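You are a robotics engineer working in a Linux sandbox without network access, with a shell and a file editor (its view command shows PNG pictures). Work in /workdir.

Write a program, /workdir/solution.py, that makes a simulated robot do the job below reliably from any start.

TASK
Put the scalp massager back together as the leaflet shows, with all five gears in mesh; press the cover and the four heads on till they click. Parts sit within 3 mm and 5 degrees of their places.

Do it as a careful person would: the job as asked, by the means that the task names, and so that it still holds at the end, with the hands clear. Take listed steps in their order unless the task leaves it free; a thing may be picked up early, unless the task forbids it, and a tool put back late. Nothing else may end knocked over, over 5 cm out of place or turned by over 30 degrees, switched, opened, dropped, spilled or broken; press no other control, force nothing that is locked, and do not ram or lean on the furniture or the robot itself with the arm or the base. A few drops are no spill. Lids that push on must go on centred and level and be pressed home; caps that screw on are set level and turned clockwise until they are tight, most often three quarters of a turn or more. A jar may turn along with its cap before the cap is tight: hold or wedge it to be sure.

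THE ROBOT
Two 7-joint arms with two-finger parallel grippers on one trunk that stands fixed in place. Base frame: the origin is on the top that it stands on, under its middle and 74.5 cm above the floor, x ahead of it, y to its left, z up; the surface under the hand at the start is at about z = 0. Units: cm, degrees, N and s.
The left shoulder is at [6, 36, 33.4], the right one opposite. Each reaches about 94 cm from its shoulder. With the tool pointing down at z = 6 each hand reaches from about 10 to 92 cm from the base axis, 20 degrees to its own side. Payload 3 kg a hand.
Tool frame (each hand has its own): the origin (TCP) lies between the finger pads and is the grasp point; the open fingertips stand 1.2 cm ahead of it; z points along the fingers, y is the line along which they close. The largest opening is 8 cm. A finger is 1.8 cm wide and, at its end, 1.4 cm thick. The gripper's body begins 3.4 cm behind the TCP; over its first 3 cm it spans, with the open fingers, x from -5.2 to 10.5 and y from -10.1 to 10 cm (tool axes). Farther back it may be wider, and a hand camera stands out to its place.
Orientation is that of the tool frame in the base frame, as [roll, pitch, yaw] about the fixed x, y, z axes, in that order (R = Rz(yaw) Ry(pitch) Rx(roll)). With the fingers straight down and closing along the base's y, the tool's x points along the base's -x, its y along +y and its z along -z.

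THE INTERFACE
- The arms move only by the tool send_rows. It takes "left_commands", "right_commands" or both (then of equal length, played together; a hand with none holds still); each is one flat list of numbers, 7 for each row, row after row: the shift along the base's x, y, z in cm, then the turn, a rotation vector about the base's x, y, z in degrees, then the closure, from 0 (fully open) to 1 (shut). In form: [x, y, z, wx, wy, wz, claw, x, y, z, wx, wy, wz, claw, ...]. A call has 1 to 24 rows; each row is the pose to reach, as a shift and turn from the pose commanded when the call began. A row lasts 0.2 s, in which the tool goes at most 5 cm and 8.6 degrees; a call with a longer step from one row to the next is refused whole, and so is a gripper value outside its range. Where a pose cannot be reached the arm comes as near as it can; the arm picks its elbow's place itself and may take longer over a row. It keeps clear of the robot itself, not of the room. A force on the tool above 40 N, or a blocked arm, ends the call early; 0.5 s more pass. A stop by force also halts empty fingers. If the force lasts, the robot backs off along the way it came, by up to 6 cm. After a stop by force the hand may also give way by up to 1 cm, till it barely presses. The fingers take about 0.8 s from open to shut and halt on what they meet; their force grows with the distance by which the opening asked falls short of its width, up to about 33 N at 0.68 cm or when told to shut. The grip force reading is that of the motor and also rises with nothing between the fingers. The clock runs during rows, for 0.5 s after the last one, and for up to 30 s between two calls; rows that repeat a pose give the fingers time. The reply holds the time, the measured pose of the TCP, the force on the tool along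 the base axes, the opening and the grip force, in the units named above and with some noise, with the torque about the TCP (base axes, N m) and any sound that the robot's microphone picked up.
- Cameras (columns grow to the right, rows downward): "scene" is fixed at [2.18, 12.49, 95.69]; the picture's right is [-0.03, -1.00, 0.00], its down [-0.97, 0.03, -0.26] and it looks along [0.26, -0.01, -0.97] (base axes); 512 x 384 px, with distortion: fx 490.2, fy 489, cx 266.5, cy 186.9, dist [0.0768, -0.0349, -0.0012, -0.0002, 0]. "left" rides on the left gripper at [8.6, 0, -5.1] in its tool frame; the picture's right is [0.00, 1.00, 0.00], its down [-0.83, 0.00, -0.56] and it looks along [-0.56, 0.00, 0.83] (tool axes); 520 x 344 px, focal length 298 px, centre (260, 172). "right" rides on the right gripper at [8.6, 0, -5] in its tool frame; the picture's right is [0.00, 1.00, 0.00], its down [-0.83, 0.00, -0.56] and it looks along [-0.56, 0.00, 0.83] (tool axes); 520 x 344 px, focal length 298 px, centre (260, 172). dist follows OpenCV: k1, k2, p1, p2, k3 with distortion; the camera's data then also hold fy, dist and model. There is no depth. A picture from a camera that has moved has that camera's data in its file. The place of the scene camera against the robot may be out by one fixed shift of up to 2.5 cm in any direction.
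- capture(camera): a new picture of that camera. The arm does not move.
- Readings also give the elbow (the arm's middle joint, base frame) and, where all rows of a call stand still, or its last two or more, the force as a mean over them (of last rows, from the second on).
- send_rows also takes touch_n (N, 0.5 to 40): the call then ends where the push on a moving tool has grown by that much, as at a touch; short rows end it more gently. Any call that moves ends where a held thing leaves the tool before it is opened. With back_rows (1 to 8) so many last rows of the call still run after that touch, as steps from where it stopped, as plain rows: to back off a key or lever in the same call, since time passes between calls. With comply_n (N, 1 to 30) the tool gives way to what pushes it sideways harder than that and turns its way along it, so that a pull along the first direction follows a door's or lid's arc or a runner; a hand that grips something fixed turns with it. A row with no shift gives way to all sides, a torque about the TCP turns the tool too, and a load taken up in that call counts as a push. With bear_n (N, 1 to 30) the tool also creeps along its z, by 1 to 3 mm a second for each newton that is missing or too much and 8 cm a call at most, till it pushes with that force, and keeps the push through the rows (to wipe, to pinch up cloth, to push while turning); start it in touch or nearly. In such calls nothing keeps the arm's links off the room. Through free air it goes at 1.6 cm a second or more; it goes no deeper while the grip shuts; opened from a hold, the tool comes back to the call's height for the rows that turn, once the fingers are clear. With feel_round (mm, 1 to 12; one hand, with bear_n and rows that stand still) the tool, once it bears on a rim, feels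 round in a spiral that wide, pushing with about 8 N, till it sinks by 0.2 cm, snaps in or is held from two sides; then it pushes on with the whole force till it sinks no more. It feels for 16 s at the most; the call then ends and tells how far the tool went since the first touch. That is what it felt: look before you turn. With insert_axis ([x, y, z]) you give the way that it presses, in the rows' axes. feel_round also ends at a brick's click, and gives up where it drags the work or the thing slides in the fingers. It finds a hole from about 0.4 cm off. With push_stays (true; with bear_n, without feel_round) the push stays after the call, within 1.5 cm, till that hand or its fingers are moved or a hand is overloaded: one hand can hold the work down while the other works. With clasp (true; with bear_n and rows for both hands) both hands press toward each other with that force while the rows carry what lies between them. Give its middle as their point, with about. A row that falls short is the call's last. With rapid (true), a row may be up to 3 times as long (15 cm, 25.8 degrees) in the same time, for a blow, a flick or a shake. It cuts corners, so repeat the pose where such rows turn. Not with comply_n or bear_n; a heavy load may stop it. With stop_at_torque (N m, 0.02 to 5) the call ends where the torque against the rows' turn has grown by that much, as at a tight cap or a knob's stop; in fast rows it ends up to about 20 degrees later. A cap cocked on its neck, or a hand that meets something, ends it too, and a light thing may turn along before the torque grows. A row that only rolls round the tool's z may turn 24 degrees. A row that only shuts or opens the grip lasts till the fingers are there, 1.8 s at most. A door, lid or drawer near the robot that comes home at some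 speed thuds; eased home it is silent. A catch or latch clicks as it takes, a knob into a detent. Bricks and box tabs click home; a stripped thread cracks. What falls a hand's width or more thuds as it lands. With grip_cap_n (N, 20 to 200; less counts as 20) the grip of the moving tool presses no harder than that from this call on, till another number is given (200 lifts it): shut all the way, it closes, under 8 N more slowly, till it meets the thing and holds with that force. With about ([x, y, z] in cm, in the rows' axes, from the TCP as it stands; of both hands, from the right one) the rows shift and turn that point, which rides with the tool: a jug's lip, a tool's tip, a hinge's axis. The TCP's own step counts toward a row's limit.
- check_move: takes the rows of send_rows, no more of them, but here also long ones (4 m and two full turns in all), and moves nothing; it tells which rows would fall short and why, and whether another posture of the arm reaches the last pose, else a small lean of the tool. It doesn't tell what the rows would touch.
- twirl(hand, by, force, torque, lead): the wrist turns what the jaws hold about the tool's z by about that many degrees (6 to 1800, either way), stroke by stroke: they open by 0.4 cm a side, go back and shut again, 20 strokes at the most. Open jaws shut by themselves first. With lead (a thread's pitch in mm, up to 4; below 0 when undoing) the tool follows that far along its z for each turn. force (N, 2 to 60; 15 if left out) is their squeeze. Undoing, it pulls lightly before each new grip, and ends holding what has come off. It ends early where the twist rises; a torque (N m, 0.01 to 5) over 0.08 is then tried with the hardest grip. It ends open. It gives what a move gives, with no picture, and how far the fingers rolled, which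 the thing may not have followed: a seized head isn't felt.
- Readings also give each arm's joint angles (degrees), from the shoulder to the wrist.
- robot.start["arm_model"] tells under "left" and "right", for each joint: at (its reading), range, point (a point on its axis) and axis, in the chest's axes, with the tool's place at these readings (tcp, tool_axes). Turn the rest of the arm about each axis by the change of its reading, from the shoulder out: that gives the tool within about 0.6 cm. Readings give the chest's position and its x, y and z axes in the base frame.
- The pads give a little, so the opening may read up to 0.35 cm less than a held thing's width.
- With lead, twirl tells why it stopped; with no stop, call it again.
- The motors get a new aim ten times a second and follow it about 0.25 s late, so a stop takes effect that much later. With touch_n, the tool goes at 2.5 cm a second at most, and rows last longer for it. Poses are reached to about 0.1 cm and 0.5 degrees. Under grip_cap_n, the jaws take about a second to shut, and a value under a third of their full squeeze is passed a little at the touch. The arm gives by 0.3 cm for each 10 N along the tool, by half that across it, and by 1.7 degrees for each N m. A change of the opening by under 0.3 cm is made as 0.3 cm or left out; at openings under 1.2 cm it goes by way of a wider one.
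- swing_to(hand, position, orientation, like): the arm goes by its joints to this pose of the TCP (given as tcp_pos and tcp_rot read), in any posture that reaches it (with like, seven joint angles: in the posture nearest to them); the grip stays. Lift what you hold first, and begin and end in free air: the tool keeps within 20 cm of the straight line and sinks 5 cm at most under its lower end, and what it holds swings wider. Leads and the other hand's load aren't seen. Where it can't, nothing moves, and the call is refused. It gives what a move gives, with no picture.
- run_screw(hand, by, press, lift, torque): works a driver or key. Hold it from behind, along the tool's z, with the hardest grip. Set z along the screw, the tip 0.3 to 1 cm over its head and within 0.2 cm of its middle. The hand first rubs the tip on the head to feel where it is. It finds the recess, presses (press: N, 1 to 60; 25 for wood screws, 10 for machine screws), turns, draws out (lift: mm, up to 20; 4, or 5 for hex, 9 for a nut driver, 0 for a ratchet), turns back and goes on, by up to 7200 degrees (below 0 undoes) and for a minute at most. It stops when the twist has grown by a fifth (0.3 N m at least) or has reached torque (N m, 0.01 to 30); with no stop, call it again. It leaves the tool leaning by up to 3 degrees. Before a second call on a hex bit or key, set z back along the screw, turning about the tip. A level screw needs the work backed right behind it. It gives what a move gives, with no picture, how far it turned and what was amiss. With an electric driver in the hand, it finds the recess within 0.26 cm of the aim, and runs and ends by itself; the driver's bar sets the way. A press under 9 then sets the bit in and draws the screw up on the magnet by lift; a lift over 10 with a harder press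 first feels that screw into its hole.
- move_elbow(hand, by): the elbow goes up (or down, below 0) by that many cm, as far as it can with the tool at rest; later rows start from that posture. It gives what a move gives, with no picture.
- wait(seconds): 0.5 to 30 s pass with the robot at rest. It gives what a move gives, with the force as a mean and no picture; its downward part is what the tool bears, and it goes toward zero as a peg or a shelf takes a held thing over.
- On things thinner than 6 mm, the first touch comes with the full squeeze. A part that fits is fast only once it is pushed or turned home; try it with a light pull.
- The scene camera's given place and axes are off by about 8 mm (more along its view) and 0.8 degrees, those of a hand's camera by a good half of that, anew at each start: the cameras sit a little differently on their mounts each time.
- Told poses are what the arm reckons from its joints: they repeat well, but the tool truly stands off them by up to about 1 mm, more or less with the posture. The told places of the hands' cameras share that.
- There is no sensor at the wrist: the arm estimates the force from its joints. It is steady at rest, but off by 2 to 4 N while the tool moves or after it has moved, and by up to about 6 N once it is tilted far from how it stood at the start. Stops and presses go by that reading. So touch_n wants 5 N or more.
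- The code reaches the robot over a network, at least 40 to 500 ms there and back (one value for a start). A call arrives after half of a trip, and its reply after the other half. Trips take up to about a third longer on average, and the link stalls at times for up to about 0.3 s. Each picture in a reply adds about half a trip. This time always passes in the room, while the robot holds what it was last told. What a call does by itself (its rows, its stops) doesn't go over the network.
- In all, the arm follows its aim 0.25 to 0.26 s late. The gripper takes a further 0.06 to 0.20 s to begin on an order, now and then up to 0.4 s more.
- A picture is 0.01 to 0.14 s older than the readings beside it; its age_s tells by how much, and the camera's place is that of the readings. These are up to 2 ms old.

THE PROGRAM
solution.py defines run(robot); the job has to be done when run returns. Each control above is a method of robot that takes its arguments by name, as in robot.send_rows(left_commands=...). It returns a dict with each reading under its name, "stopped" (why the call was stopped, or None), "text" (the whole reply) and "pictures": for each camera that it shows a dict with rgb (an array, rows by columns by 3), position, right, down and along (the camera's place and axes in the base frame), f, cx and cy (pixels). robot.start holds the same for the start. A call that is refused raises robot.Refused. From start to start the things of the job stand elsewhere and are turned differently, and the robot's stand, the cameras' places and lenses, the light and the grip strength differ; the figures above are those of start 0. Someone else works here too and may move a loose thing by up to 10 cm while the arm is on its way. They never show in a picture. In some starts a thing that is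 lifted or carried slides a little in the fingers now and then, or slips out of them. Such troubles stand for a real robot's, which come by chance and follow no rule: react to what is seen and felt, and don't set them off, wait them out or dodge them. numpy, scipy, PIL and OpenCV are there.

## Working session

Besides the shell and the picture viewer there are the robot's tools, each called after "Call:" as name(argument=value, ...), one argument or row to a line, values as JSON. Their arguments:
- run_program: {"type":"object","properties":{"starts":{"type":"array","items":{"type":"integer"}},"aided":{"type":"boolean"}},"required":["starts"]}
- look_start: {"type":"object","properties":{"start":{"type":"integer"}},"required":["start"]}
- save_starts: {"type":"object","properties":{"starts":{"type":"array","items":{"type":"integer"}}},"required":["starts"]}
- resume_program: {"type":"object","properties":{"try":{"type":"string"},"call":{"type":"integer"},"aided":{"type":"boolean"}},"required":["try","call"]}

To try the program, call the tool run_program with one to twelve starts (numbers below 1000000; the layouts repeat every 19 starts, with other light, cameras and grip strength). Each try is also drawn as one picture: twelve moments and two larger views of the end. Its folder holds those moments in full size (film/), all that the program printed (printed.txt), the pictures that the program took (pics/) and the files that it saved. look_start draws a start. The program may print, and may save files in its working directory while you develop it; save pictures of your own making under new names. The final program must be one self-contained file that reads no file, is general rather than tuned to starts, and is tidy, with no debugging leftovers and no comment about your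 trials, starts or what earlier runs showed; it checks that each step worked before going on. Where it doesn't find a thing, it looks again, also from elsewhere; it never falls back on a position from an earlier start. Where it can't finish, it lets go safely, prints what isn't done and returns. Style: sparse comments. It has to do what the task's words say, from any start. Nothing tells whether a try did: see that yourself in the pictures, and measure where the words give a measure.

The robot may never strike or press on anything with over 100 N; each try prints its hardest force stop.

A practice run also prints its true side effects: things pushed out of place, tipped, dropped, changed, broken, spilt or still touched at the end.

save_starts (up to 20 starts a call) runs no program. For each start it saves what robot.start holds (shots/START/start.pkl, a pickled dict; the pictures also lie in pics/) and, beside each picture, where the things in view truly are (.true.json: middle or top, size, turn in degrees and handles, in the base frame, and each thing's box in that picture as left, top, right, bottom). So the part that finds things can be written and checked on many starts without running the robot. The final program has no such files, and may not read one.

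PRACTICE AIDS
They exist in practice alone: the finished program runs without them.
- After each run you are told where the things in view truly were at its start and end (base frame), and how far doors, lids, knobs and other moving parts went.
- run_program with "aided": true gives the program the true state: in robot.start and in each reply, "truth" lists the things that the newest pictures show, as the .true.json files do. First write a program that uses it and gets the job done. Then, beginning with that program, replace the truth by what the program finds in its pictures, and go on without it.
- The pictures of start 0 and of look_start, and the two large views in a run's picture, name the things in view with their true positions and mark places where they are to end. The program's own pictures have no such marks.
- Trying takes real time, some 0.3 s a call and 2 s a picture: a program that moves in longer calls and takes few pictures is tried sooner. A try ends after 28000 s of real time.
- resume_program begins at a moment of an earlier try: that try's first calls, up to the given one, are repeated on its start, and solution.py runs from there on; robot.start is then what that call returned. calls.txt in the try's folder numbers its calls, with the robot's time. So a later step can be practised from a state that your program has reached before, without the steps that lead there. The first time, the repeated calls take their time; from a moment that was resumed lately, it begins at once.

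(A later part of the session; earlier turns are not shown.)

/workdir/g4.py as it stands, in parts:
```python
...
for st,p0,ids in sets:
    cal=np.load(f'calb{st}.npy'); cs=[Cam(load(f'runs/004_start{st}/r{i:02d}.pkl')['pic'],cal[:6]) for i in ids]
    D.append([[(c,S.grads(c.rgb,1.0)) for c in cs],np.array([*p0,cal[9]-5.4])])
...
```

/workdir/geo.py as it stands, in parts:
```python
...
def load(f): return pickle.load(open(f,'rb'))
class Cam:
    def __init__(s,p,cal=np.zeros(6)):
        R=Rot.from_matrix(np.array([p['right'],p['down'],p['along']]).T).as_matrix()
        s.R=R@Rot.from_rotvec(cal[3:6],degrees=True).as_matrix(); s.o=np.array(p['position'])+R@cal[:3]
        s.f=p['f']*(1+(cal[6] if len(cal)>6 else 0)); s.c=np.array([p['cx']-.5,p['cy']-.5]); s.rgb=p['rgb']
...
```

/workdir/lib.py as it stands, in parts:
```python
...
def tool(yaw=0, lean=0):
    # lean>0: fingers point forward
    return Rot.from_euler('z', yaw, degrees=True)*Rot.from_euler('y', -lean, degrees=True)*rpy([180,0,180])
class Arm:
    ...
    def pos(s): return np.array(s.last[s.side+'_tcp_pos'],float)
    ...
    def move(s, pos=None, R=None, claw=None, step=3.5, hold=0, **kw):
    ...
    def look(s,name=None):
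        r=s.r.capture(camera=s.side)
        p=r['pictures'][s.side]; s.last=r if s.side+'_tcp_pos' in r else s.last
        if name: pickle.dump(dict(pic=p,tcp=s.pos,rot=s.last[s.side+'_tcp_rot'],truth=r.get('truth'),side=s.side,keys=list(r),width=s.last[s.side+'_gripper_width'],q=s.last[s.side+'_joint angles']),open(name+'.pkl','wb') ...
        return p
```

View /workdir/pics/v1.png

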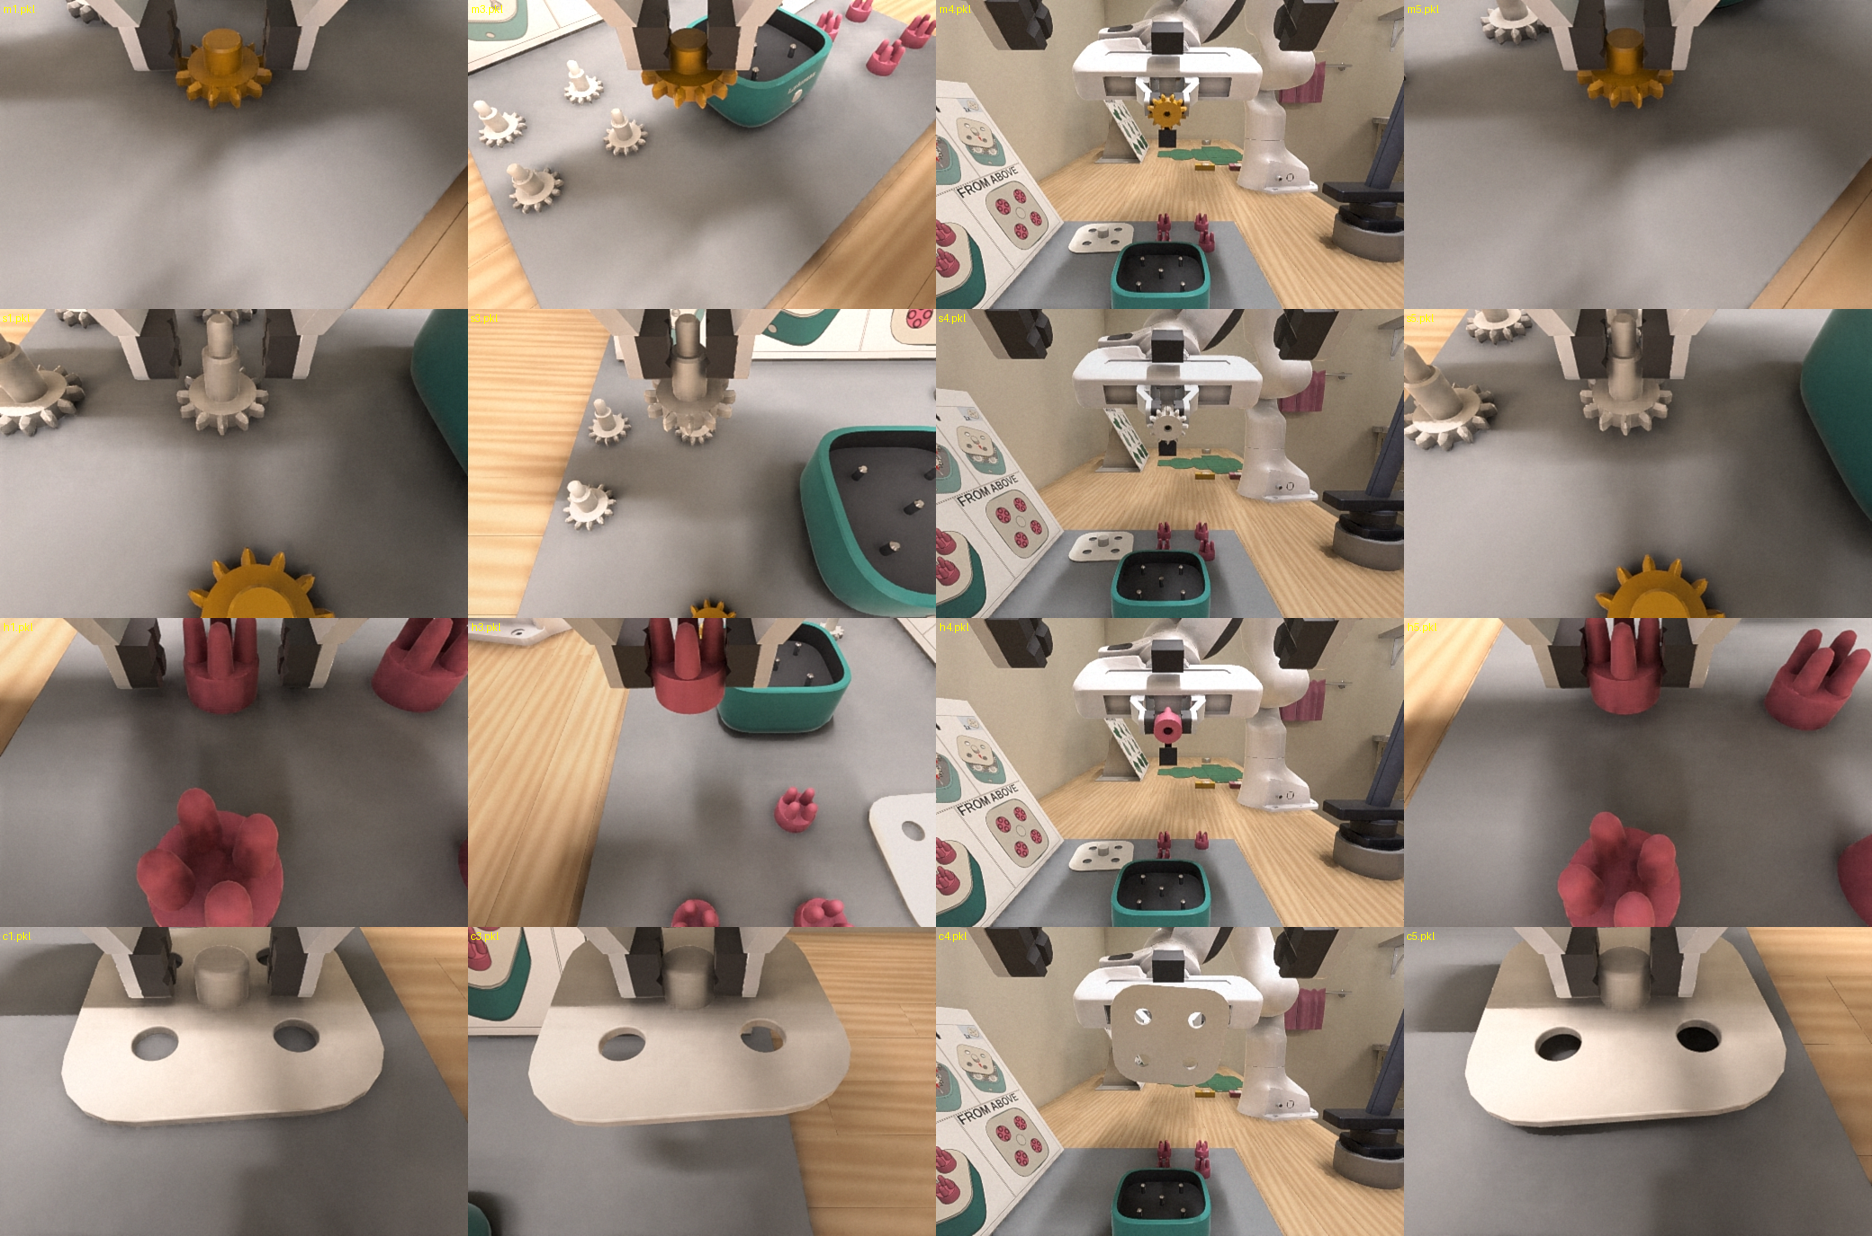

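```bash
cd /workdir; python3 - <<'EOF'
from geo import *
ims=[]
for n,(u,v) in zip('mshc',((256,125),(257,132),(258,123),(260,118))):
    im=load(f'runs/005_start2/{n}4.pkl')['pic']['rgb'][::-1,::-1]
    k=26 if n!='c' else 72
    c=im[v-k:v+k,u-k:u+k].astype(float); lo,hi=np.percentile(c,[.5,99.8])
    ims.append(cv2.resize(np.clip((c-lo)/(hi-lo)*255,0,255).astype(np.uint8),(420,420),interpolation=cv2.INTER_CUBIC))
cv2.imwrite('pics/v2.png',np.hstack(ims)[...,::-1])
for n in ('h1','h2','h3','h4','h5','c0','c1','c4','c5'):
    d=load(f'runs/005_start2/{n}.pkl'); print(n,[(t['centre'],t['yaw'],t['tilt']) for t in d['truth'] if t['name']=='massage head' and t['centre'][1]>0 and (t['centre'][0]<31 or t['centre'][2]>3)])
EOF
cat runs/005_start2/calls.txt | sed -n 44,72p | tr '\n' ';'
```

```text
h1 [([27.7, 2.4, 2.3], -90.0, 0)]
h2 [([27.7, 2.4, 2.3], -90.0, 0)]
h3 [([27.7, 2.3, 13.7], -90.0, 0)]
h4 [([34.0, 16.2, 23.8], -90.0, 60)]
h5 [([27.7, 2.4, 3.3], -90.0, 0)]
c0 [([28.5, 2.3, 2.3], -91.0, 0)]
c1 [([28.5, 2.3, 2.3], -91.0, 0)]
c4 [([28.5, 2.3, 2.3], -91.0, 0)]
c5 [([28.5, 2.3, 2.3], -91.0, 0)]
44 75.7 s send_rows;45 77.0 s send_rows;46 77.2 s capture;47 79.4 s send_rows;48 81.5 s send_rows;49 82.8 s send_rows;50 86.2 s send_rows;51 87.9 s send_rows;52 88.1 s capture;53 89.9 s send_rows;54 90.1 s capture;55 92.1 s send_rows;56 92.4 s capture;57 94.3 s send_rows;58 94.5 s capture;59 96.1 s send_rows;60 98.4 s send_rows;61 100.9 s send_rows;62 101.2 s capture;63 103.6 s send_rows;64 105.1 s send_rows;65 106.4 s send_rows;66 106.6 s capture;67 108.5 s send_rows;68 110.4 s send_rows;69 112.0 s send_rows;70 115.5 s send_rows;71 117.3 s send_rows;72 117.5 s capture;
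```

View /workdir/pics/v2.png

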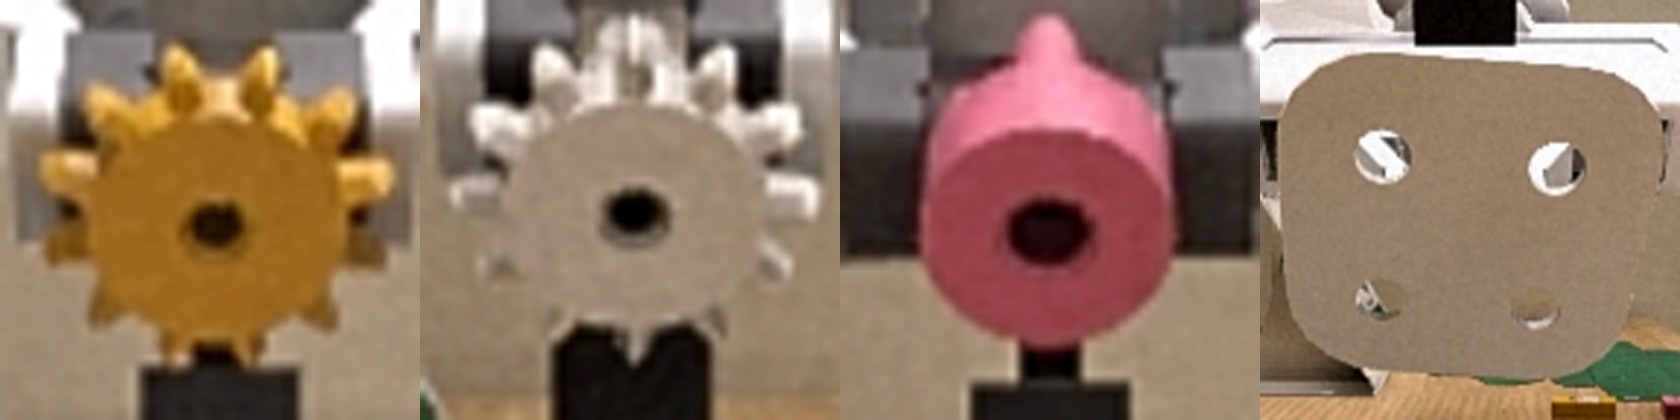

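```bash
cd /workdir; cat >> lib.py <<'EOF'
def show(A,tag):
    r=A.last; s=A.side
    print(tag,r[s+'_tcp_pos'],r[s+'_tcp_rot'],'F',r[s+'_contact_force'],'w',r[s+'_gripper_width'],r[s+'_grasp_force'],(r['stopped'] or '')[:40],{k:v for k,v in r.items() if not k.startswith(('left','right','chest')) and k not in('text','stopped','clock','pictures','truth')})
EOF
cat > solution.py <<'EOF'
import sys; sys.path.insert(0,'/workdir')
from lib import *
def run(robot):
    R=Arm(robot,'right')
    def tr(tag):
        R.look(tag); d=pickle.load(open(tag+'.pkl','rb')); c=[t for t in d['truth'] if t['name']=='massage head']
        t=min(c,key=lambda t:np.hypot(*(np.array(t['centre'])-R.pos)[:2])); show(R,tag); print('    ',t['centre'],t['yaw'],t['tilt']); return t['centre']
    tr('a0')
    for k in range(4):
        R.move(claw=1-4.2/8,hold=3); c=tr(f'o{k}')
        z=R.pos[2]
        R.move(R.pos+[0,0,4]); c=tr(f'u{k}')
        R.move([c[0],c[1],z+4]);R.move([c[0],c[1],2.6]); R.move(claw=1,hold=3); R.move(R.pos+[0,0,1]); R.move(R.pos-[0,0,1.5],touch_n=6,step=.25); tr(f'p{k}')
EOF
```

```text
(no output)
```

Call:
resume_program(
  try="runs/005_start2",
  call=67,
  aided=true,
)

```text
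start 2: the program ran to its end; ended at 151 s after 41 calls; force stops 0; side effects: ms head0 is still touched; picture: runs/006_start2/film.png
truly, at the start (base frame, cm): scalp massager middle [34.6, 14.9, 3.6], turned -90.0 degrees; motor gear middle [28.6, 26.4, 1.7], turned -83.0 degrees; shaft gear middle [36.6, 27.4, 2.7], turned -90.0 degrees; shaft gear middle [36.5, 34.9, 2.7], turned -79.0 degrees; shaft gear middle [44.1, 27.5, 2.7], turned -68.0 degrees; shaft gear middle [44.0, 35.0, 2.7], turned -57.0 degrees; gear cover middle [45.2, -1.0, 1.8], turned -86.0 degrees; massage head middle [27.7, 2.4, 2.3], turned -90.0 degrees; massage head middle [27.7, -4.6, 2.3], turned -70.0 degrees; massage head middle [34.7, 2.4, 2.3], turned -50.0 degrees; massage head middle [34.7, -4.6, 2.3], turned -30.0 degrees; leaflet middle [63.5, 15.1, 14.2], turned -90.0 degrees; work board middle [47.1, 15.0, 0.5], turned -90.0 degrees
truly, at the end (base frame, cm): scalp massager middle [34.6, 14.9, 3.6], turned -90.0 degrees; motor gear middle [28.7, 26.4, 1.7], turned -83.0 degrees; shaft gear middle [36.5, 27.4, 2.7], turned -90.0 degrees; shaft gear middle [36.5, 34.9, 2.7], turned -79.0 degrees; shaft gear middle [44.1, 27.5, 2.7], turned -68.0 degrees; shaft gear middle [44.0, 35.0, 2.7], turned -57.0 degrees; gear cover middle [45.2, -1.0, 1.8], turned -86.0 degrees; massage head middle [27.2, 2.3, 2.3], turned -90.0 degrees; massage head middle [27.7, -4.6, 2.3], turned -70.0 degrees; massage head middle [34.7, 2.4, 2.3], turned -50.0 degrees; work board middle [47.1, 15.0, 0.5], turned -90.0 degrees; leaflet middle [63.5, 15.1, 14.2], turned -90.0 degrees
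as was asked; the commanded pose now lies on the row's line, as far along as the tool got
p0 [27.49, 2.4, 2.6] [-179.9, 0.2, -90.2] F [-0.8, -0.9, 0.7] w 2.51 31.4 stopped in row 6 (right hand): the force {'stopped in row 6 (right hand)': "the force on the tool changed by as much as was asked; the commanded pose now lies on the row's line, as far along as the tool got"}
     [27.5, 2.3, 2.3] -90.0 0
o1 [27.49, 2.4, 2.59] [-179.9, 0.2, -90.2] F [-0.5, -0.3, -0.8] w 4.19 0.0  {}
     [27.4, 2.3, 2.3] -90.0 0
u1 [27.51, 2.43, 6.56] [-179.9, 0.3, -90.3] F [0.0, -0.2, 0.4] w 4.19 0.1  {}
     [27.4, 2.3, 2.3] -90.0 0
STOP stopped in row 6 (right hand): the force on the tool changed by as much as was asked; the commanded pose now lies on the row's line, as far along as the tool got
p1 [27.37, 2.35, 2.6] [-179.9, 0.2, -90.2] F [-1.3, -0.6, 3.2] w 2.51 31.6 stopped in row 6 (right hand): the force {'stopped in row 6 (right hand)': "the force on the tool changed by as much as was asked; the commanded pose now lies on the row's line, as far along as the tool got"}
     [27.4, 2.3, 2.3] -90.0 0
o2 [27.37, 2.35, 2.6] [-179.9, 0.2, -90.2] F [-0.9, 0.1, -0.5] w 4.22 0.0  {}
     [27.3, 2.3, 2.3] -90.0 0
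u2 [27.38, 2.32, 6.57] [-179.9, 0.2, -90.2] F [-1.2, 0.4, -0.4] w 4.22 0.1  {}
     [27.3, 2.3, 2.3] -90.0 0
STOP stopped in row 6 (right hand): the force on the tool changed by as much as was asked; the commanded pose now lies on the row's line, as far along as the tool got
p2 [27.22, 2.29, 2.57] [-179.9, 0.2, -90.2] F [-0.9, -0.5, 1.5] w 2.51 31.2 stopped in row 6 (right hand): the force {'stopped in row 6 (right hand)': "the force on the tool changed by as much as was asked; the commanded pose now lies on the row's line, as far along as the tool got"}
     [27.2, 2.4, 2.3] -90.0 1
o3 [27.22, 2.29, 2.56] [-179.9, 0.2, -90.2] F [-0.6, -0.2, 0.6] w 4.22 0.1  {}
     [27.2, 2.3, 2.3] -90.0 0
u3 [27.21, 2.26, 6.55] [-179.8, 0.3, -90.2] F [-1.0, 1.3, -0.3] w 4.22 0.0  {}
     [27.2, 2.3, 2.3] -90.0 0
STOP stopped in row 6 (right hand): the force on the tool changed by as much as was asked; the commanded pose now lies on the row's line, as far along as the tool got
p3 [27.17, 2.38, 2.67] [-179.9, 0.2, -90.2] F [-1.3, -0.2, 1.1] w 2.51 30.6 stopped in row 6 (right hand): the force {'stopped in row 6 (right hand)': "the force on the tool changed by as much as was asked; the commanded pose now lies on the row's line, as far along as the tool got"}
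     [27.2, 2.3, 2.3] -90.0 0
```

```bash
cd /workdir; cat > core.py <<'EOF'
"""Assembles the scalp massager: motor gear, four shaft gears, cover, four heads. Units: cm, degrees, N."""
import cv2
import numpy as np
from scipy.optimize import least_squares
from scipy.spatial import ConvexHull
from scipy.spatial.transform import Rotation

BOARD = 0.95     # top of the work board
RIM = 5.3        # heights over the housing's foot
FLOOR = 3.3
PIN_TIP = 4.65
PITCH = 3.2      # from the middle pin to the others
DOWN = np.diag([-1.0, 1.0, -1.0, 1.0])


# ---------------------------------------------------------------- poses

def pose(x=0.0, y=0.0, z=0.0, yaw=0.0):
    c, s = np.cos(np.radians(yaw)), np.sin(np.radians(yaw))
    return np.array([[c, -s, 0, x], [s, c, 0, y], [0, 0, 1, z], [0, 0, 0, 1]], float)


def rigid(shift, turn):
    T = pose(*shift)
    T[:3, :3] = Rotation.from_rotvec(turn, degrees=True).as_matrix()
    return T


def apply(T, points):
    return points @ T[:3, :3].T + T[:3, 3]


inv = np.linalg.inv
norm = np.linalg.norm


def yaw_of(T):
    return np.degrees(np.arctan2(T[1, 0] - T[0, 1], T[0, 0] + T[1, 1]))


def tilt_of(T):
    return np.degrees(np.arccos(np.clip(T[2, 2], -1, 1)))


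def wrap(angle, period=360):
    return (angle + period / 2) % period - period / 2


def heading(yaw):
    return pose(yaw=yaw)[:3, 0]


def upright(position, yaw):
    """Tool pose with the fingers down and the camera looking along yaw."""
    return pose(*position, yaw) @ DOWN


# ---------------------------------------------------------------- shapes

class Solid:
    """A convex body that knows its outline and what it hides."""

    def __init__(self, points):
        hull = ConvexHull(points)
        faces = hull.equations
        self.planes = np.unique(faces.round(6), axis=0)
        edges = np.array([(corners[k - 1], corners[k - 2], i, j)
                          for i, (corners, beside) in enumerate(zip(hull.simplices, hull.neighbors))
                          for k, j in enumerate(beside) if i < j])
        self.ends = points[edges[:, :2]]
        self.faces = faces[edges[:, 2:]]
        self.sharp = (self.faces[:, 0, :3] * self.faces[:, 1, :3]).sum(1) < 0.2
        self.middle = points.mean(0)
        self.radius = norm(points - self.middle, axis=1).max()

    def outline(self, eye):
        front = self.faces @ np.append(eye, 1) > 0
        return self.ends[(front[:, 0] != front[:, 1]) | (front.all(1) & self.sharp)]

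    def hides(self, points, eye, grow):
        rays = points - eye
        near = norm(np.cross(rays, self.middle - eye), axis=1) < (self.radius + 0.5) * norm(rays, axis=1)
        a = points[near] @ self.planes[:, :3].T + self.planes[:, 3] - grow
        b = self.planes @ np.append(eye, 1) - grow
        t = a / (a - b + 1e-12)
        enter = np.where((a > 0) & (b <= 0), t, 0).max(1)
        leave = np.where((a <= 0) & (b > 0), t, 1).min(1)
        near[near] = (enter < leave) & ~((a > 0) & (b > 0)).any(1)
        return near


class Shape:
    """Convex bodies together with closed lines drawn on them."""

    def __init__(self, clouds, loops=()):
        self.clouds, self.loops = list(clouds), list(loops)
        self.solids = [Solid(c) for c in self.clouds]

    def hides(self, points, eye, grow):
        hidden = np.zeros(len(points), bool)
        for solid in self.solids:
            hidden[~hidden] = solid.hides(points[~hidden], eye, grow)
        return hidden

    def contour(self, eye, spacing):
        ends = np.vstack([s.outline(eye) for s in self.solids]
                         + [np.stack([p, np.roll(p, -1, 0)], 1) for p in self.loops])
        along = ends[:, 1] - ends[:, 0]
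        length = norm(along, axis=1)
        total = np.cumsum(length)
        at = np.arange(spacing / 2, total[-1], spacing)
        i = np.searchsorted(total, at)
        tangents = along[i] / length[i, None]
        points = ends[i, 1] - tangents * (total[i] - at)[:, None]
        seen = ~self.hides(points, eye, -0.01)
        return points[seen], tangents[seen]


def ring(radius, z, x=0.0, y=0.0, n=32, power=2):
    t = np.arange(n) * 2 * np.pi / n
    r = radius / (np.abs(np.cos(t)) ** power + np.abs(np.sin(t)) ** power) ** (1 / power)
    return np.stack([x + r * np.cos(t), y + r * np.sin(t), np.full(n, float(z))], 1)


def lathe(profile, **where):
    return np.vstack([ring(r, z, **where) for r, z in profile])


def around(points, n):
    return [apply(pose(yaw=360 * k / n), np.array(points, float)) for k in range(n)]


def box(xs, ys, zs):
    return np.array([[x, y, z] for x in xs for y in ys for z in zs], float)


CORNER = PITCH / np.sqrt(2)
TOOTH = np.vstack([box([x], [-w, w], [0.16, 0.49]) for x, w in ((1.2, 0.2), (1.55, 0.16), (1.8, 0.07))]
                  + [box([1.2, 1.7], [0], [0.03, 0.62])])
WHEEL = [lathe([(1.35, 0), (1.35, 0.65)])] + around(TOOTH, 12)
STEM = [lathe([(0.65, 0.65), (0.65, 2.32), (0.57, 2.4)]), lathe([(0.4, 2.4), (0.4, 3.33), (0.28, 3.45)])]
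PRONG = lathe([(0.42, 1.35), (0.33, 2.43), (0.286, 2.63), (0.166, 2.776), (0.03, 2.83)], x=0.81, n=20)
PLATE = np.vstack(around([[2.3, 2.3, z] + 2.78 * heading(a) for a in range(0, 91, 18) for z in (0.25, 0.52)], 4))
SHELL = lathe([(4.9, 0), (5.2, 0.5), (5.2, 5.2), (5.1, RIM)], n=80, power=4)
MOUTH = ring(4.7, RIM + 0.001, n=80, power=4)

MOTOR_GEAR = Shape(WHEEL + [lathe([(0.7, 0.65), (0.7, 1.55), (0.62, 1.63)])])
SHAFT_GEAR = Shape(WHEEL + STEM)
HEAD = Shape([lathe([(1.31, 0), (1.31, 1.35)])] + around(PRONG, 4))
COVER = Shape([PLATE, lathe([(0.93, 0.52), (0.93, 1.7), (0.78, 1.85)])], around(ring(0.73, 0.525, CORNER, CORNER), 4))
HOUSING = Shape([SHELL], [MOUTH])
OPENING = Shape([], [MOUTH])
WALL = Shape(np.vstack([ring(r, z, n=24, power=4)[[k - 1, k]] for r in (4.7, 5.2) for z in (0, RIM)]) for k in range(24))


def fingers(width):
    half = width / 2
    tip = box([-0.9, 0.9], [half, half + 1.4], [-0.8, 1.2])
    root = np.vstack([box([-0.9, 0.9], [half + 0.5, half + 1.4], [-0.8]), box([-1.1, 1.1], [half + 1.2, half + 2.8], [-3.4])])
    return Shape(around(tip, 2) + around(root, 2))


# ---------------------------------------------------------------- pictures

def sample(image, uv, method=cv2.INTER_LINEAR):
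    uv = uv.astype(np.float32)
    return cv2.remap(image, uv[..., 0], uv[..., 1], method, borderMode=cv2.BORDER_CONSTANT)


def told_pose(picture):
    T = pose(*picture["position"])
    T[:3, :3] = Rotation.from_matrix(np.array([picture[k] for k in ("right", "down", "along")]).T).as_matrix()
    return T


class View:
    """One picture with its camera; finds known shapes in it by their edges."""

    def __init__(self, picture, correction=np.eye(4)):
        self.rgb = np.ascontiguousarray(picture["rgb"], np.uint8)
        self.told = told_pose(picture)
        self.correct(correction)
        self.focal = np.array([picture["f"], picture.get("fy") or picture["f"]])
        self.centre = np.array([picture["cx"], picture["cy"]]) - 0.5
        dist = picture.get("dist")
        self.dist = None if dist is None else np.array(dist, float)
        self.blockers = []
        self.light = cv2.GaussianBlur((self.rgb.astype(np.float32) / 255) ** 2.2, (0, 0), 0.7)
        level = cv2.GaussianBlur(self.light, (0, 0), 2.5)
        level = level + level.mean(2, keepdims=True) + 0.03
        gx, gy = (cv2.Sobel(self.light, -1, *d, ksize=1) / level for d in ((1, 0), (0, 1)))
        tensor = np.dstack([(gx * gx - gy * gy).sum(2), (2 * gx * gy).sum(2), (gx * gx + gy * gy).sum(2)])
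        tensor = cv2.GaussianBlur(tensor, (0, 0), 0.7)
        self.grain = tensor[..., :2] / (tensor[..., 2:] + 0.005 + 2 * np.median(tensor[..., 2]))

    def correct(self, correction):
        self.camera = self.told @ correction
        self.eye = self.camera[:3, 3]

    def project(self, points):
        q = (points - self.eye) @ self.camera[:3, :3]
        xy = q[..., :2] / np.maximum(q[..., 2:], 0.1)
        if self.dist is not None:
            r2 = np.minimum((xy * xy).sum(-1, keepdims=True), 1.0)
            xy = xy * (1 + r2 * (self.dist[0] + r2 * (self.dist[1] + r2 * self.dist[4])))
        return xy * self.focal + self.centre

    def inside(self, uv, margin=4):
        return ((uv >= margin) & (uv < np.array(self.rgb.shape[1::-1]) - margin)).all(-1)

    def hidden(self, points, blockers=()):
        hidden = np.zeros(len(points), bool)
        for shape, T in [*self.blockers, *blockers]:
            hidden |= shape.hides(apply(inv(T), points), apply(inv(T), self.eye), 0.08)
        return hidden

    def pixel(self, point):
        """Size of a pixel at that point."""
        return max((point - self.eye) @ self.camera[:3, 2], 1.0) / self.focal[0]

    def contour(self, shape, T, blockers=(), spacing=2.0):
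        """Visible contour points, their normals in the picture, and the share of the contour that they are."""
        points, tangents = shape.contour(apply(inv(T), self.eye), spacing * self.pixel(T[:3, 3]))
        points = apply(T, points)
        uv = self.project(points)
        along = self.project(points + 0.01 * tangents @ T[:3, :3].T) - uv
        length = norm(along, axis=1)
        normals = along[:, ::-1] * [1, -1] / (length[:, None] + 1e-12)
        seen = self.inside(uv) & ~self.hidden(points, blockers)
        keep = seen & (length > 0.3 * np.median(length))
        return points[keep], normals[keep], seen.mean()

    def agreement(self, points, normals):
        """How well the picture's edges run along the contour: near 0 by chance, 1 at best."""
        doubled = np.stack([normals[:, 0] ** 2 - normals[:, 1] ** 2, 2 * normals[:, 0] * normals[:, 1]], 1)
        return (sample(self.grain, self.project(points)) * doubled).sum(-1).mean(-1)

    def score(self, shape, T, blockers=()):
        points, normals, share = self.contour(shape, T, blockers)
        return float(self.agreement(points[None], normals)[0]) if share > 0.15 and len(points) > 20 else 0.0

    def search(self, shape, starts, span, blockers=(), axes=((1, 0, 0), (0, 1, 0))):
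        """The best match among the start poses, each shifted by up to span along both axes."""
        best, found = -1.0, starts[0]
        step = max(1.5 * self.pixel(found[:3, 3]), span / 24)
        ticks = np.arange(-int(span / step), int(span / step) + 1) * step
        shifts = np.stack(np.meshgrid(ticks, ticks), -1).reshape(-1, 2) @ np.array(axes, float)
        for T in starts:
            points, normals, _ = self.contour(shape, T, blockers)
            if len(points) > 20:
                few = slice(None, None, 1 + len(points) // 200)
                scores = self.agreement(points[few] + shifts[:, None], normals[few])
                if scores.max() > best:
                    best, found = scores.max(), pose(*shifts[scores.argmax()]) @ T
        return found

    def edges(self, points, normals, reach):
        """For each point, the nearby edge along its normal and that edge's weight."""
        offsets = np.arange(-reach - 1, reach + 1.01, 0.5)
        uv = self.project(points)
        line = uv[:, None] + offsets[:, None] * normals[:, None]
        aside = (normals[:, ::-1] * [0.8, -0.8])[:, None]
        profile = sum(sample(self.light, line + k * aside, cv2.INTER_CUBIC) for k in (-1, 0, 1)) / 3
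        level = profile.mean(1, keepdims=True)
        slope = norm((profile[:, 2:] - profile[:, :-2]) / (level + level.mean(2, keepdims=True) + 0.03), axis=2)
        a, b, c = slope[:, :-2], slope[:, 1:-1], slope[:, 2:]
        offsets = offsets[2:-2]
        peak = (b >= a) & (b > c)
        pick = np.arange(len(uv)), (peak * b * np.exp(-(offsets / reach) ** 2)).argmax(1)
        a, b, c = a[pick], b[pick], c[pick]
        offset = offsets[pick[1]] + 0.25 * np.clip((a - c) / (a - 2 * b + c - 1e-9), -1, 1)
        return uv + offset[:, None] * normals, peak[pick] * b ** 2 / (b ** 2 + 0.06 ** 2)

    def refine(self, shape, T, slack, blockers=(), frame=None, prior=None):
        """Fits the pose to the edges. slack: how far it may plausibly shift along and turn about the frame's axes."""
        frame = pose(*T[:3, 3]) if frame is None else frame
        slack = np.maximum(slack, 1e-4)
        prior = T if prior is None else prior
        change = inv(frame) @ T @ inv(prior) @ frame
        x = np.append(change[:3, 3], Rotation.from_matrix(change[:3, :3]).as_rotvec(degrees=True))

        def moved(x):
            return frame @ rigid(x[:3], x[3:]) @ inv(frame) @ prior

        for reach in (3.5, 2.5, 1.5, 1.5):
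            points, normals, _ = self.contour(shape, moved(x), blockers)
            if len(points) < 20:
                break
            targets, weights = self.edges(points, normals, reach)
            local = apply(inv(moved(x)), points)

            def misfit(x):
                return ((self.project(apply(moved(x), local)) - targets) * normals).sum(1)

            slopes = np.stack([misfit(x + d) - misfit(x) for d in 1e-3 * np.eye(6)], 1) / 1e-3
            for _ in range(4):
                r = misfit(x)
                w = 0.5 * weights / (1 + (r / (0.3 * reach)) ** 2)
                x = x - np.linalg.solve(slopes.T * w @ slopes + np.diag(slack ** -2.0), slopes.T @ (w * r) + x / slack ** 2)
        return moved(x), self.score(shape, moved(x), blockers)

    def locate(self, shape, T, span, period, blockers=(), turn=None):
        """Finds a shape that stands level near T."""
        turn = period / 2 if turn is None else turn
        step = 5 if shape not in (HEAD,) else 10
        starts = [T @ pose(yaw=a) for a in np.arange(-turn, turn + 0.1, step) if a < period / 2]
        return self.refine(shape, self.search(shape, starts, span, blockers), [1, 1, 0, 0, 0, 10], blockers)


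def calibrate(views, housing):
    """The camera's true place on the hand, from views of the housing's opening from several sides."""
    x = np.array([0, 0, 0, 0, 0, 0, housing[0, 3], housing[1, 3], yaw_of(housing)], float)
    seen = []
    for view, T in views:
        points, normals, _ = view.contour(OPENING, T, spacing=4)
        seen.append((view, apply(inv(T), points), normals, *view.edges(points, normals, 2.0)))

    def misfit(x):
        rows = [x[:3] / 0.5, x[3:6] / 0.5]
        for view, local, normals, targets, weights in seen:
            view.correct(rigid(x[:3], x[3:6]))
            uv = view.project(apply(pose(x[6], x[7], BOARD, x[8]), local))
            rows.append(weights * ((uv - targets) * normals).sum(1))
        return np.concatenate(rows)

    for scale in (5.0, 0.5):
        result = least_squares(misfit, x, loss="soft_l1", f_scale=scale)
        x = result.x
    return rigid(x[:3], x[3:6]), pose(x[6], x[7], BOARD, x[8]), np.percentile(np.abs(result.fun), 70)
EOF
cat > dev.py <<'EOF'
import pickle, glob, time, numpy as np, cv2
from scipy.spatial.transform import Rotation
np.set_printoptions(suppress=True,linewidth=200,precision=3)
def load(f): return pickle.load(open(f,'rb'))
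def overlay(v,items,size=420,pad=12,full=False,label=''):
    uvs=[v.project(v.contour(sh,T,bl,spacing=2.5)[0]) for sh,T,bl in items]
    uv=np.vstack(uvs+[np.zeros((0,2))])
    if full or len(uv)==0: c=np.array([260,172]); k=260
    else: c=(uv.min(0)+uv.max(0))/2; k=(uv.max(0)-uv.min(0)).max()/2+pad
    g=np.linspace(k,-k,size); X,Y=np.meshgrid(g+c[0],g+c[1])
    im=cv2.remap(v.rgb,X.astype(np.float32),Y.astype(np.float32),cv2.INTER_CUBIC).astype(float)
    im=np.clip(im/np.percentile(im,99.8)*255,0,255).astype(np.uint8)
    for u,col in zip(uvs,[(0,255,0),(0,120,255),(255,255,0),(255,0,255)]*9):
        for p in (k-(u-c))/(2*k)*(size-1): cv2.circle(im,(int(round(p[0])),int(round(p[1]))),1 if k<100 else 0,col,-1)
    cv2.putText(im,label,(3,14),0,.45,(255,255,0),1)
    return im
def sheet(ims,cols,out='pics/v1.png'):
    ims=list(ims)
    while len(ims)%cols: ims.append(ims[0]*0)
    cv2.imwrite(out,np.vstack([np.hstack(ims[i:i+cols]) for i in range(0,len(ims),cols)])[...,::-1])
def vec(T): return np.r_[T[:3,3],Rotation.from_matrix(T[:3,:3]).as_rotvec(degrees=True)]
EOF
cat > t1.py <<'EOF'
from core import *; from dev import *
for st,B in ((0,(28.7,15.2,4)),(2,(34.6,14.9,0))):
  for ids in ((2,3,4,5,0),(2,4,5),(2,4,0)):
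    t=time.time(); vs=[]
    for i in ids:
        v=View(load(f'runs/004_start{st}/r{i:02d}.pkl')['pic'])
        T=v.search(HOUSING,[pose(B[0]+1,B[1]-1,BOARD,a) for a in range(-45,45,5)],3)
        T,s=v.refine(HOUSING,T,[1,1,.5,.5,.5,10]); T,s2=v.refine(OPENING,T,[1,1,.5,.5,.5,10]); vs.append((v,T)); 
    C,H,e=calibrate(vs,T); print(st,ids,vec(C),vec(H),e,s,s2,time.time()-t)
    if len(ids)==5: np.save(f'C{st}.npy',C); H0=H
  C=np.load(f'C{st}.npy'); ims=[]
  for i in (1,6,7,8,9,10,11,18):
    v=View(load(f'runs/004_start{st}/r{i:02d}.pkl')['pic'],C); T,s=v.refine(OPENING,H0,[1,1,0,0,0,10]);T2,s2=v.refine(HOUSING,H0,[1,1,0,0,0,10]); print(i,vec(T)-vec(H0),vec(T2)-vec(H0),round(s,2),round(s2,2)); ims.append(overlay(v,[(HOUSING,T,())]))
ims=ims[3:7]
mount=None
for n,sh,P,per in (('m',MOTOR_GEAR,(28.6,26.4,-83),30),('s',SHAFT_GEAR,(36.6,27.4,-90),30),('h',HEAD,(27.7,2.4,-90),90),('c',COVER,(45.2,-1,-86),90)):
    for k in '012':
        d=load(f'runs/005_start2/{n}{k}.pkl'); v=View(d['pic'],C); tool=pose(*d['tcp']); tool[:3,:3]=Rotation.from_euler('xyz',d['rot'],degrees=True).as_matrix()
        v.blockers=[(fingers(d['width']),tool)]; t=time.time()
        T,s=v.locate(sh,pose(P[0]+.4,P[1]-.5,BOARD,P[2]+7),1.2,per); print(n,k,vec(T),round(s,2),round(time.time()-t,2), 'free',vec(v.refine(sh,T,[1,1,1,3,3,10])[0])-vec(T))
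    ims.append(overlay(v,[(sh,T,()),]))
    if n=='s': v.blockers=[]; fo=overlay(v,[(fingers(d['width']),tool,())])
ims[1]=fo
sheet(ims,4)
EOF
export OMP_NUM_THREADS=1 OPENBLAS_NUM_THREADS=1; python3 t1.py
```

```text
0 (2, 3, 4, 5, 0) [ 0.329 -0.347  0.028  0.312  0.018  0.055] [28.793 15.247  0.95   0.     0.     3.922] 0.1863383002593514 0.851296467859273 0.9655923198665212 3.041982412338257
0 (2, 4, 5) [ 0.306 -0.352  0.028  0.296  0.088  0.013] [28.796 15.251  0.95   0.     0.     3.999] 0.11954972241560557 0.6678283715238713 0.9676638613573791 1.8667547702789307
0 (2, 4, 0) [ 0.308 -0.349  0.028  0.299  0.062  0.055] [28.801 15.246  0.95   0.     0.     3.976] 0.12470289726991096 0.851296467859273 0.9655923198665212 1.7188665866851807
1 [ 0.009  0.012  0.    -0.    -0.     0.   ] [ 0.008  0.013  0.    -0.    -0.     0.051] 0.97 0.87
6 [ 0.018 -0.024 -0.    -0.    -0.     0.027] [ 0.023 -0.024 -0.    -0.    -0.     0.061] 0.96 0.81
7 [ 0.009 -0.035  0.     0.     0.    -0.   ] [ 0.006 -0.035  0.     0.     0.    -0.07 ] 0.95 0.77
8 [ 0.011 -0.014  0.     0.    -0.    -0.009] [ 0.01  -0.016  0.     0.     0.    -0.098] 0.97 0.87
9 [-0.008 -0.06   0.     0.    -0.     0.009] [-0.006 -0.055  0.     0.    -0.     0.007] 0.97 0.9
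10 [ 0.007  0.035  0.    -0.    -0.    -0.107] [ 0.005  0.036  0.     0.    -0.    -0.152] 0.95 0.77
11 [ 0.     0.    -0.    -0.    -0.    -0.001] [-0.003 -0.002  0.    -0.     0.     0.07 ] 0.97 0.85
18 [ 0.003 -0.004 -0.    -0.     0.    -0.046] [ 0.002 -0.007 -0.    -0.     0.    -0.023] 0.97 0.89
2 (2, 3, 4, 5, 0) [-0.491  0.117  0.245 -0.144  0.14   0.052] [34.646 14.886  0.95   0.     0.     0.768] 0.19906537107646038 0.8789430948612156 0.9725044385332869 2.8368849754333496
2 (2, 4, 5) [-0.451  0.085  0.257 -0.269 -0.012  0.273] [34.644 14.889  0.95   0.     0.     0.497] 0.20604085302185343 0.9090468253093467 0.9759376328656407 1.621363878250122
2 (2, 4, 0) [-0.516  0.115  0.248 -0.155  0.178  0.018] [34.652 14.874  0.95   0.     0.     0.807] 0.14870821372116347 0.8789430948612156 0.9725044385332869 1.478090763092041
1 [ 0.013 -0.029  0.    -0.    -0.    -0.001] [ 0.011 -0.024  0.    -0.    -0.    -0.125] 0.98 0.88
6 [-0.038  0.006  0.     0.     0.     0.012] [-0.036  0.008  0.     0.     0.     0.102] 0.97 0.85
7 [-0.034  0.014  0.     0.     0.    -0.001] [-0.039  0.015  0.     0.     0.     0.091] 0.96 0.85
8 [ 0.018 -0.003  0.     0.     0.    -0.092] [ 0.007  0.004  0.     0.     0.    -0.263] 0.97 0.91
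9 [ 0.014 -0.03   0.    -0.     0.    -0.01 ] [ 0.015 -0.018  0.    -0.     0.    -0.334] 0.98 0.93
10 [-0.003  0.101  0.     0.    -0.     0.544] [-0.024  0.071  0.     0.    -0.    -0.499] 0.94 0.79
11 [-0.045  0.022  0.     0.    -0.    -0.03 ] [-0.046  0.022  0.     0.     0.    -0.028] 0.98 0.87
18 [-0.026 -0.007 -0.    -0.     0.     0.   ] [-0.029 -0.009 -0.    -0.     0.     0.054] 0.98 0.9
m 0 [ 28.59   26.297   0.95   -0.      0.    -82.263] 0.45 0.17 free [-0.063  0.041  0.061 -0.015  0.325 -0.18 ]
m 1 [ 28.584  26.331   0.95    0.      0.    -81.94 ] 0.5 0.2 free [-0.024  0.025  0.027  0.374  0.485  0.21 ]
m 2 [ 28.662  26.331   0.95    0.      0.    -83.999] 0.44 0.18 free [-0.072  0.09   0.098  1.018  0.13   1.129]
s 0 [ 36.582  27.393   0.95   -0.      0.    -89.117] 0.51 0.14 free [-0.03   0.002  0.014 -0.329  0.486  0.054]
s 1 [ 36.625  27.386   0.95   -0.      0.    -89.071] 0.53 0.21 free [-0.037 -0.004  0.014 -0.61   0.577 -0.198]
s 2 [ 36.647  27.393   0.95    0.      0.    -90.282] 0.53 0.18 free [-0.068  0.017  0.052  0.108  0.76   0.822]
h 0 [ 27.703   2.386   0.95   -0.     -0.    -89.305] 0.67 0.29 free [ 0.002 -0.028 -0.039 -1.311 -1.536  0.001]
h 1 [ 27.697   2.4     0.95   -0.     -0.    -89.14 ] 0.62 0.37 free [ 0.002 -0.036 -0.05  -1.667 -1.815  0.006]
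h 2 [ 27.668   2.39    0.95   -0.     -0.    -89.   ] 0.57 0.34 free [ 0.013 -0.064  0.005 -0.768 -1.254  0.01 ]
c 0 [ 45.136  -1.045   0.95    0.      0.    -84.996] 0.75 0.46 free [ 0.061 -0.019 -0.136 -0.093 -0.101 -0.283]
c 1 [ 45.117  -1.033   0.95   -0.     -0.    -85.123] 0.63 0.59 free [ 0.074 -0.024 -0.154 -0.118 -0.113 -0.094]
c 2 [ 45.1    -0.919   0.95    0.      0.    -85.266] 0.58 0.52 free [ 0.008 -0.029 -0.056 -0.505  0.331 -0.181]
```

View /workdir/pics/v1.png

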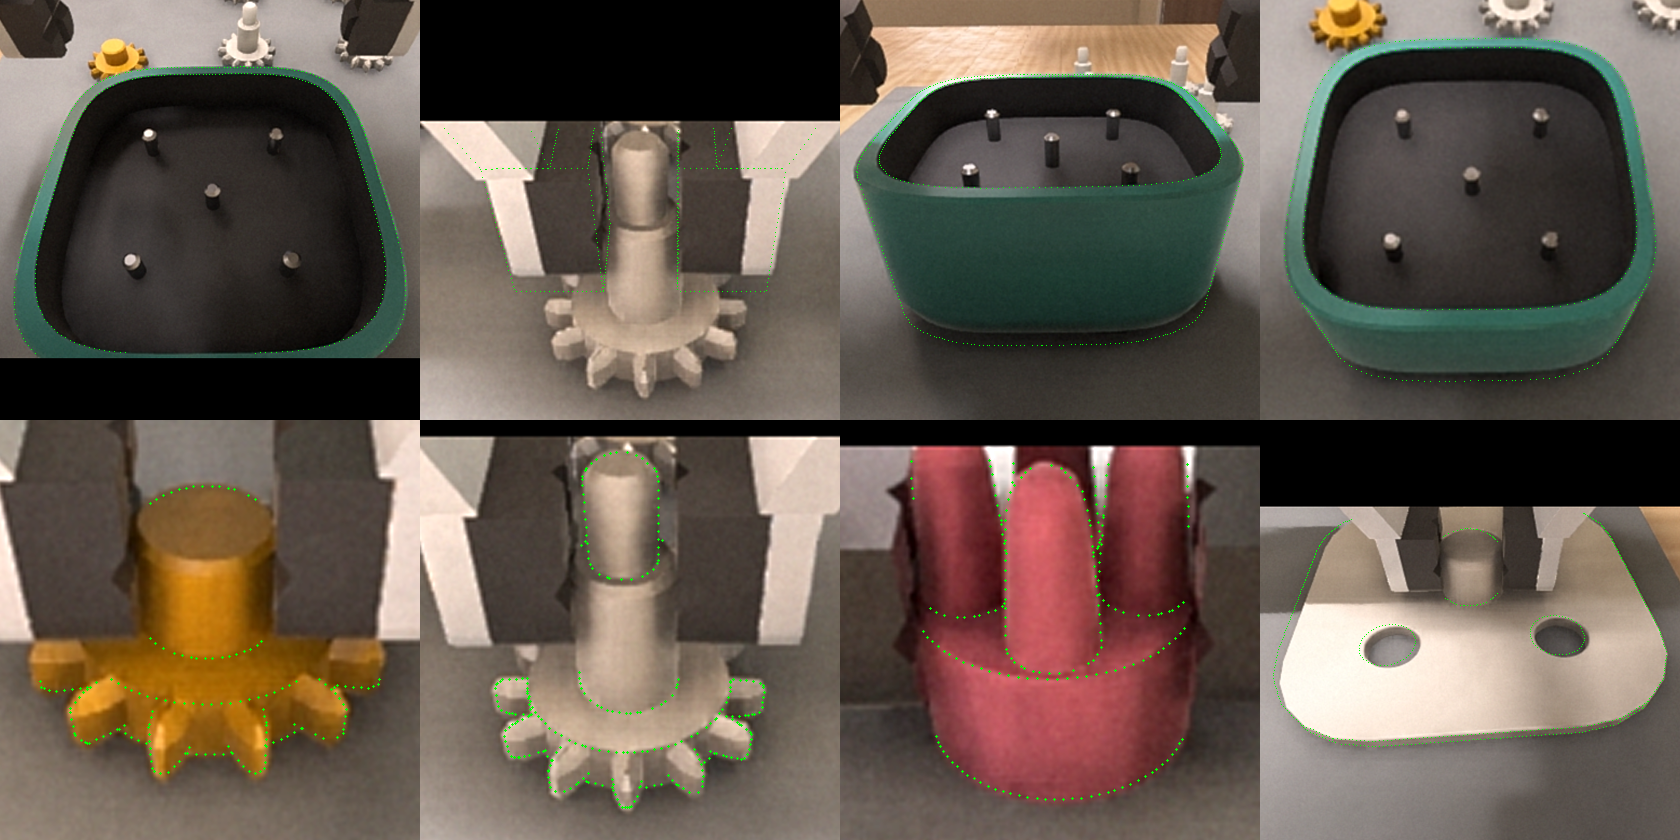

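```bash
cd /workdir; cat > t2.py <<'EOF'
from core import *; from dev import *
def shapefit(views,loops,x,free,reach=(3,2,1.5,1.5),filt=None):
    x=np.array(x,float)
    for rc in reach:
        obs=[]
        for v in views:
            L=loops(x); P=np.vstack(L); Tn=np.vstack([np.roll(l,-1,0)-np.roll(l,1,0) for l in L])
            uv=v.project(P); t=v.project(P+.001*Tn)-uv; t/=norm(t,axis=1)[:,None]; n=t[:,::-1]*[1,-1]
            tg,w=v.edges(P,n,rc); w=w*v.inside(uv)*~v.hidden(P)
            if filt: w=w*filt(v,P,Tn)
            obs.append((v,n,tg,w))
        def f(y):
            z=x.copy(); z[free]=y; P=np.vstack(loops(z))
            return np.concatenate([w*((v.project(P)-tg)*n).sum(1) for v,n,tg,w in obs])
        r=least_squares(f,x[free],loss='cauchy',f_scale=.4); x[free]=r.x
    return x,np.std(r.fun)
def rs(a,rc,z):
    c=np.vstack(around([[a-rc,a-rc,z]+rc*heading(t) for t in range(0,91,18)],4)); d=np.roll(c,-1,0)-c
    return np.vstack([p+e*np.linspace(.15,.85,max(3,int(norm(e)*4)))[:,None] for p,e in zip(c,d)])
for st,P in ((0,(40.27,0,-82.1)),(2,(45.19,-1.05,-85.7))):
    import geo
    cb=np.load(f'calb{st}.npy'); C=rigid(cb[:3],cb[3:6]); vs=[]
    fs=[f'runs/004_start{st}/r{i}.pkl' for i in (23,24,25,22,19)]+[f'runs/004_start{st}/f00.pkl']+([f'runs/005_start2/c{k}.pkl' for k in '01'] if st==2 else [])
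    for f in fs:
        d=load(f); v=View(d['pic'],C); tool=pose(*d['tcp']); tool[:3,:3]=Rotation.from_euler('xyz',d['rot'],degrees=True).as_matrix()
        v.blockers=[(fingers(d['width']),tool),(Shape([lathe([(1,.5),(1,1.9)])]),pose(P[0],P[1],BOARD))]; vs.append(v)
    x,e=shapefit(vs,lambda x:[apply(pose(*x[:4]),l) for l in around(ring(x[4],0,x[5],x[5]),4)],[P[0],P[1],1.5,P[2],.73,2.263],[0,1,2,3,4,5]); print('holes',x,e,'rim',cb[9])
    far=lambda v,P,Tn:((v.eye-P)*np.stack([Tn[:,1],-Tn[:,0],0*Tn[:,0]],1)).sum(1)<0
    y,e=shapefit(vs,lambda y:[apply(pose(*x[:4]),rs(*y))],[5.05,2.78,0],[0,1],filt=far); print('far top',y,e)
    y2,e=shapefit(vs,lambda y:[apply(pose(*x[:4]),rs(*y))],[*y[:2],0],[0,1,2],filt=far); print('far top',y2,e)
    for z in (0,-.25,-.4):
        y2,e=shapefit(vs,lambda y:[apply(pose(*x[:4]),rs(*y))],[*y[:2],z],[2],filt=lambda *a:~far(*a),reach=(2,1.5,1.5)); print('near',y2,e)
    for v in vs: v.blockers=v.blockers[:1]
    k,e=shapefit(vs,lambda k:[apply(pose(*x[:4]),ring(k[0],k[1]))],[.88,1.25],[0,1],filt=far); print('knob',k,e)
    k,e=shapefit(vs,lambda k:[apply(pose(*x[:4]),ring(k[0],k[1]))],[.92,0],[0],filt=lambda *a:~far(*a)); print('knob foot',k,e)
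EOF
python3 t2.py
```

```text
holes [ 40.312  -0.007   1.399 -82.181   0.746   2.294] 0.2658201187682185 rim 6.344214653492489Traceback (most recent call last):
  File "/workdir/t2.py", line 29, in <module>
    y,e=shapefit(vs,lambda y:[apply(pose(*x[:4]),rs(*y))],[5.05,2.78,0],[0,1],filt=far); print('far top',y,e)
        ~~~~~~~~^^^^^^^^^^^^^^^^^^^^^^^^^^^^^^^^^^^^^^^^^^^^^^^^^^^^^^^^^^^^^^^^^^^^^^^
  File "/workdir/t2.py", line 15, in shapefit
    r=least_squares(f,x[free],loss='cauchy',f_scale=.4); x[free]=r.x
    return func(*args, **kwargs)
    result = trf(vector_fun.fun, vector_fun.jac, x0, f0, J0, lb, ub, ftol, xtol,
                 gtol, max_nfev, x_scale, loss_function, tr_solver,
                 tr_options.copy(), verbose, callback=callback_wrapped)
    return trf_no_bounds(
        fun, jac, x0, f0, J0, ftol, xtol, gtol, max_nfev, x_scale,
        loss_function, tr_solver, tr_options, verbose, callback=callback)
    f_new = fun(x_new)
    self._update_fun()
    ~~~~~~~~~~~~~~~~^^
    self.f = self.fun_wrapped(xp_copy(self.x))
             ~~~~~~~~~~~~~~~~^^^^^^^^^^^^^^^^^
    return np.atleast_1d(self.fun(x))
                         ~~~~~~~~^^^
    return self.f(x, *self.args, **self.kwargs)
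           ~~~~~~^^^^^^^^^^^^^^^^^^^^^^^^^^^^^^
  File "/workdir/t2.py", line 14, in f
    return np.concatenate([w*((v.project(P)-tg)*n).sum(1) for v,n,tg,w in obs])
                               ~~~~~~~~~~~~^~~
ValueError: operands could not be broadcast together with shapes (164,2) (132,2) 
```

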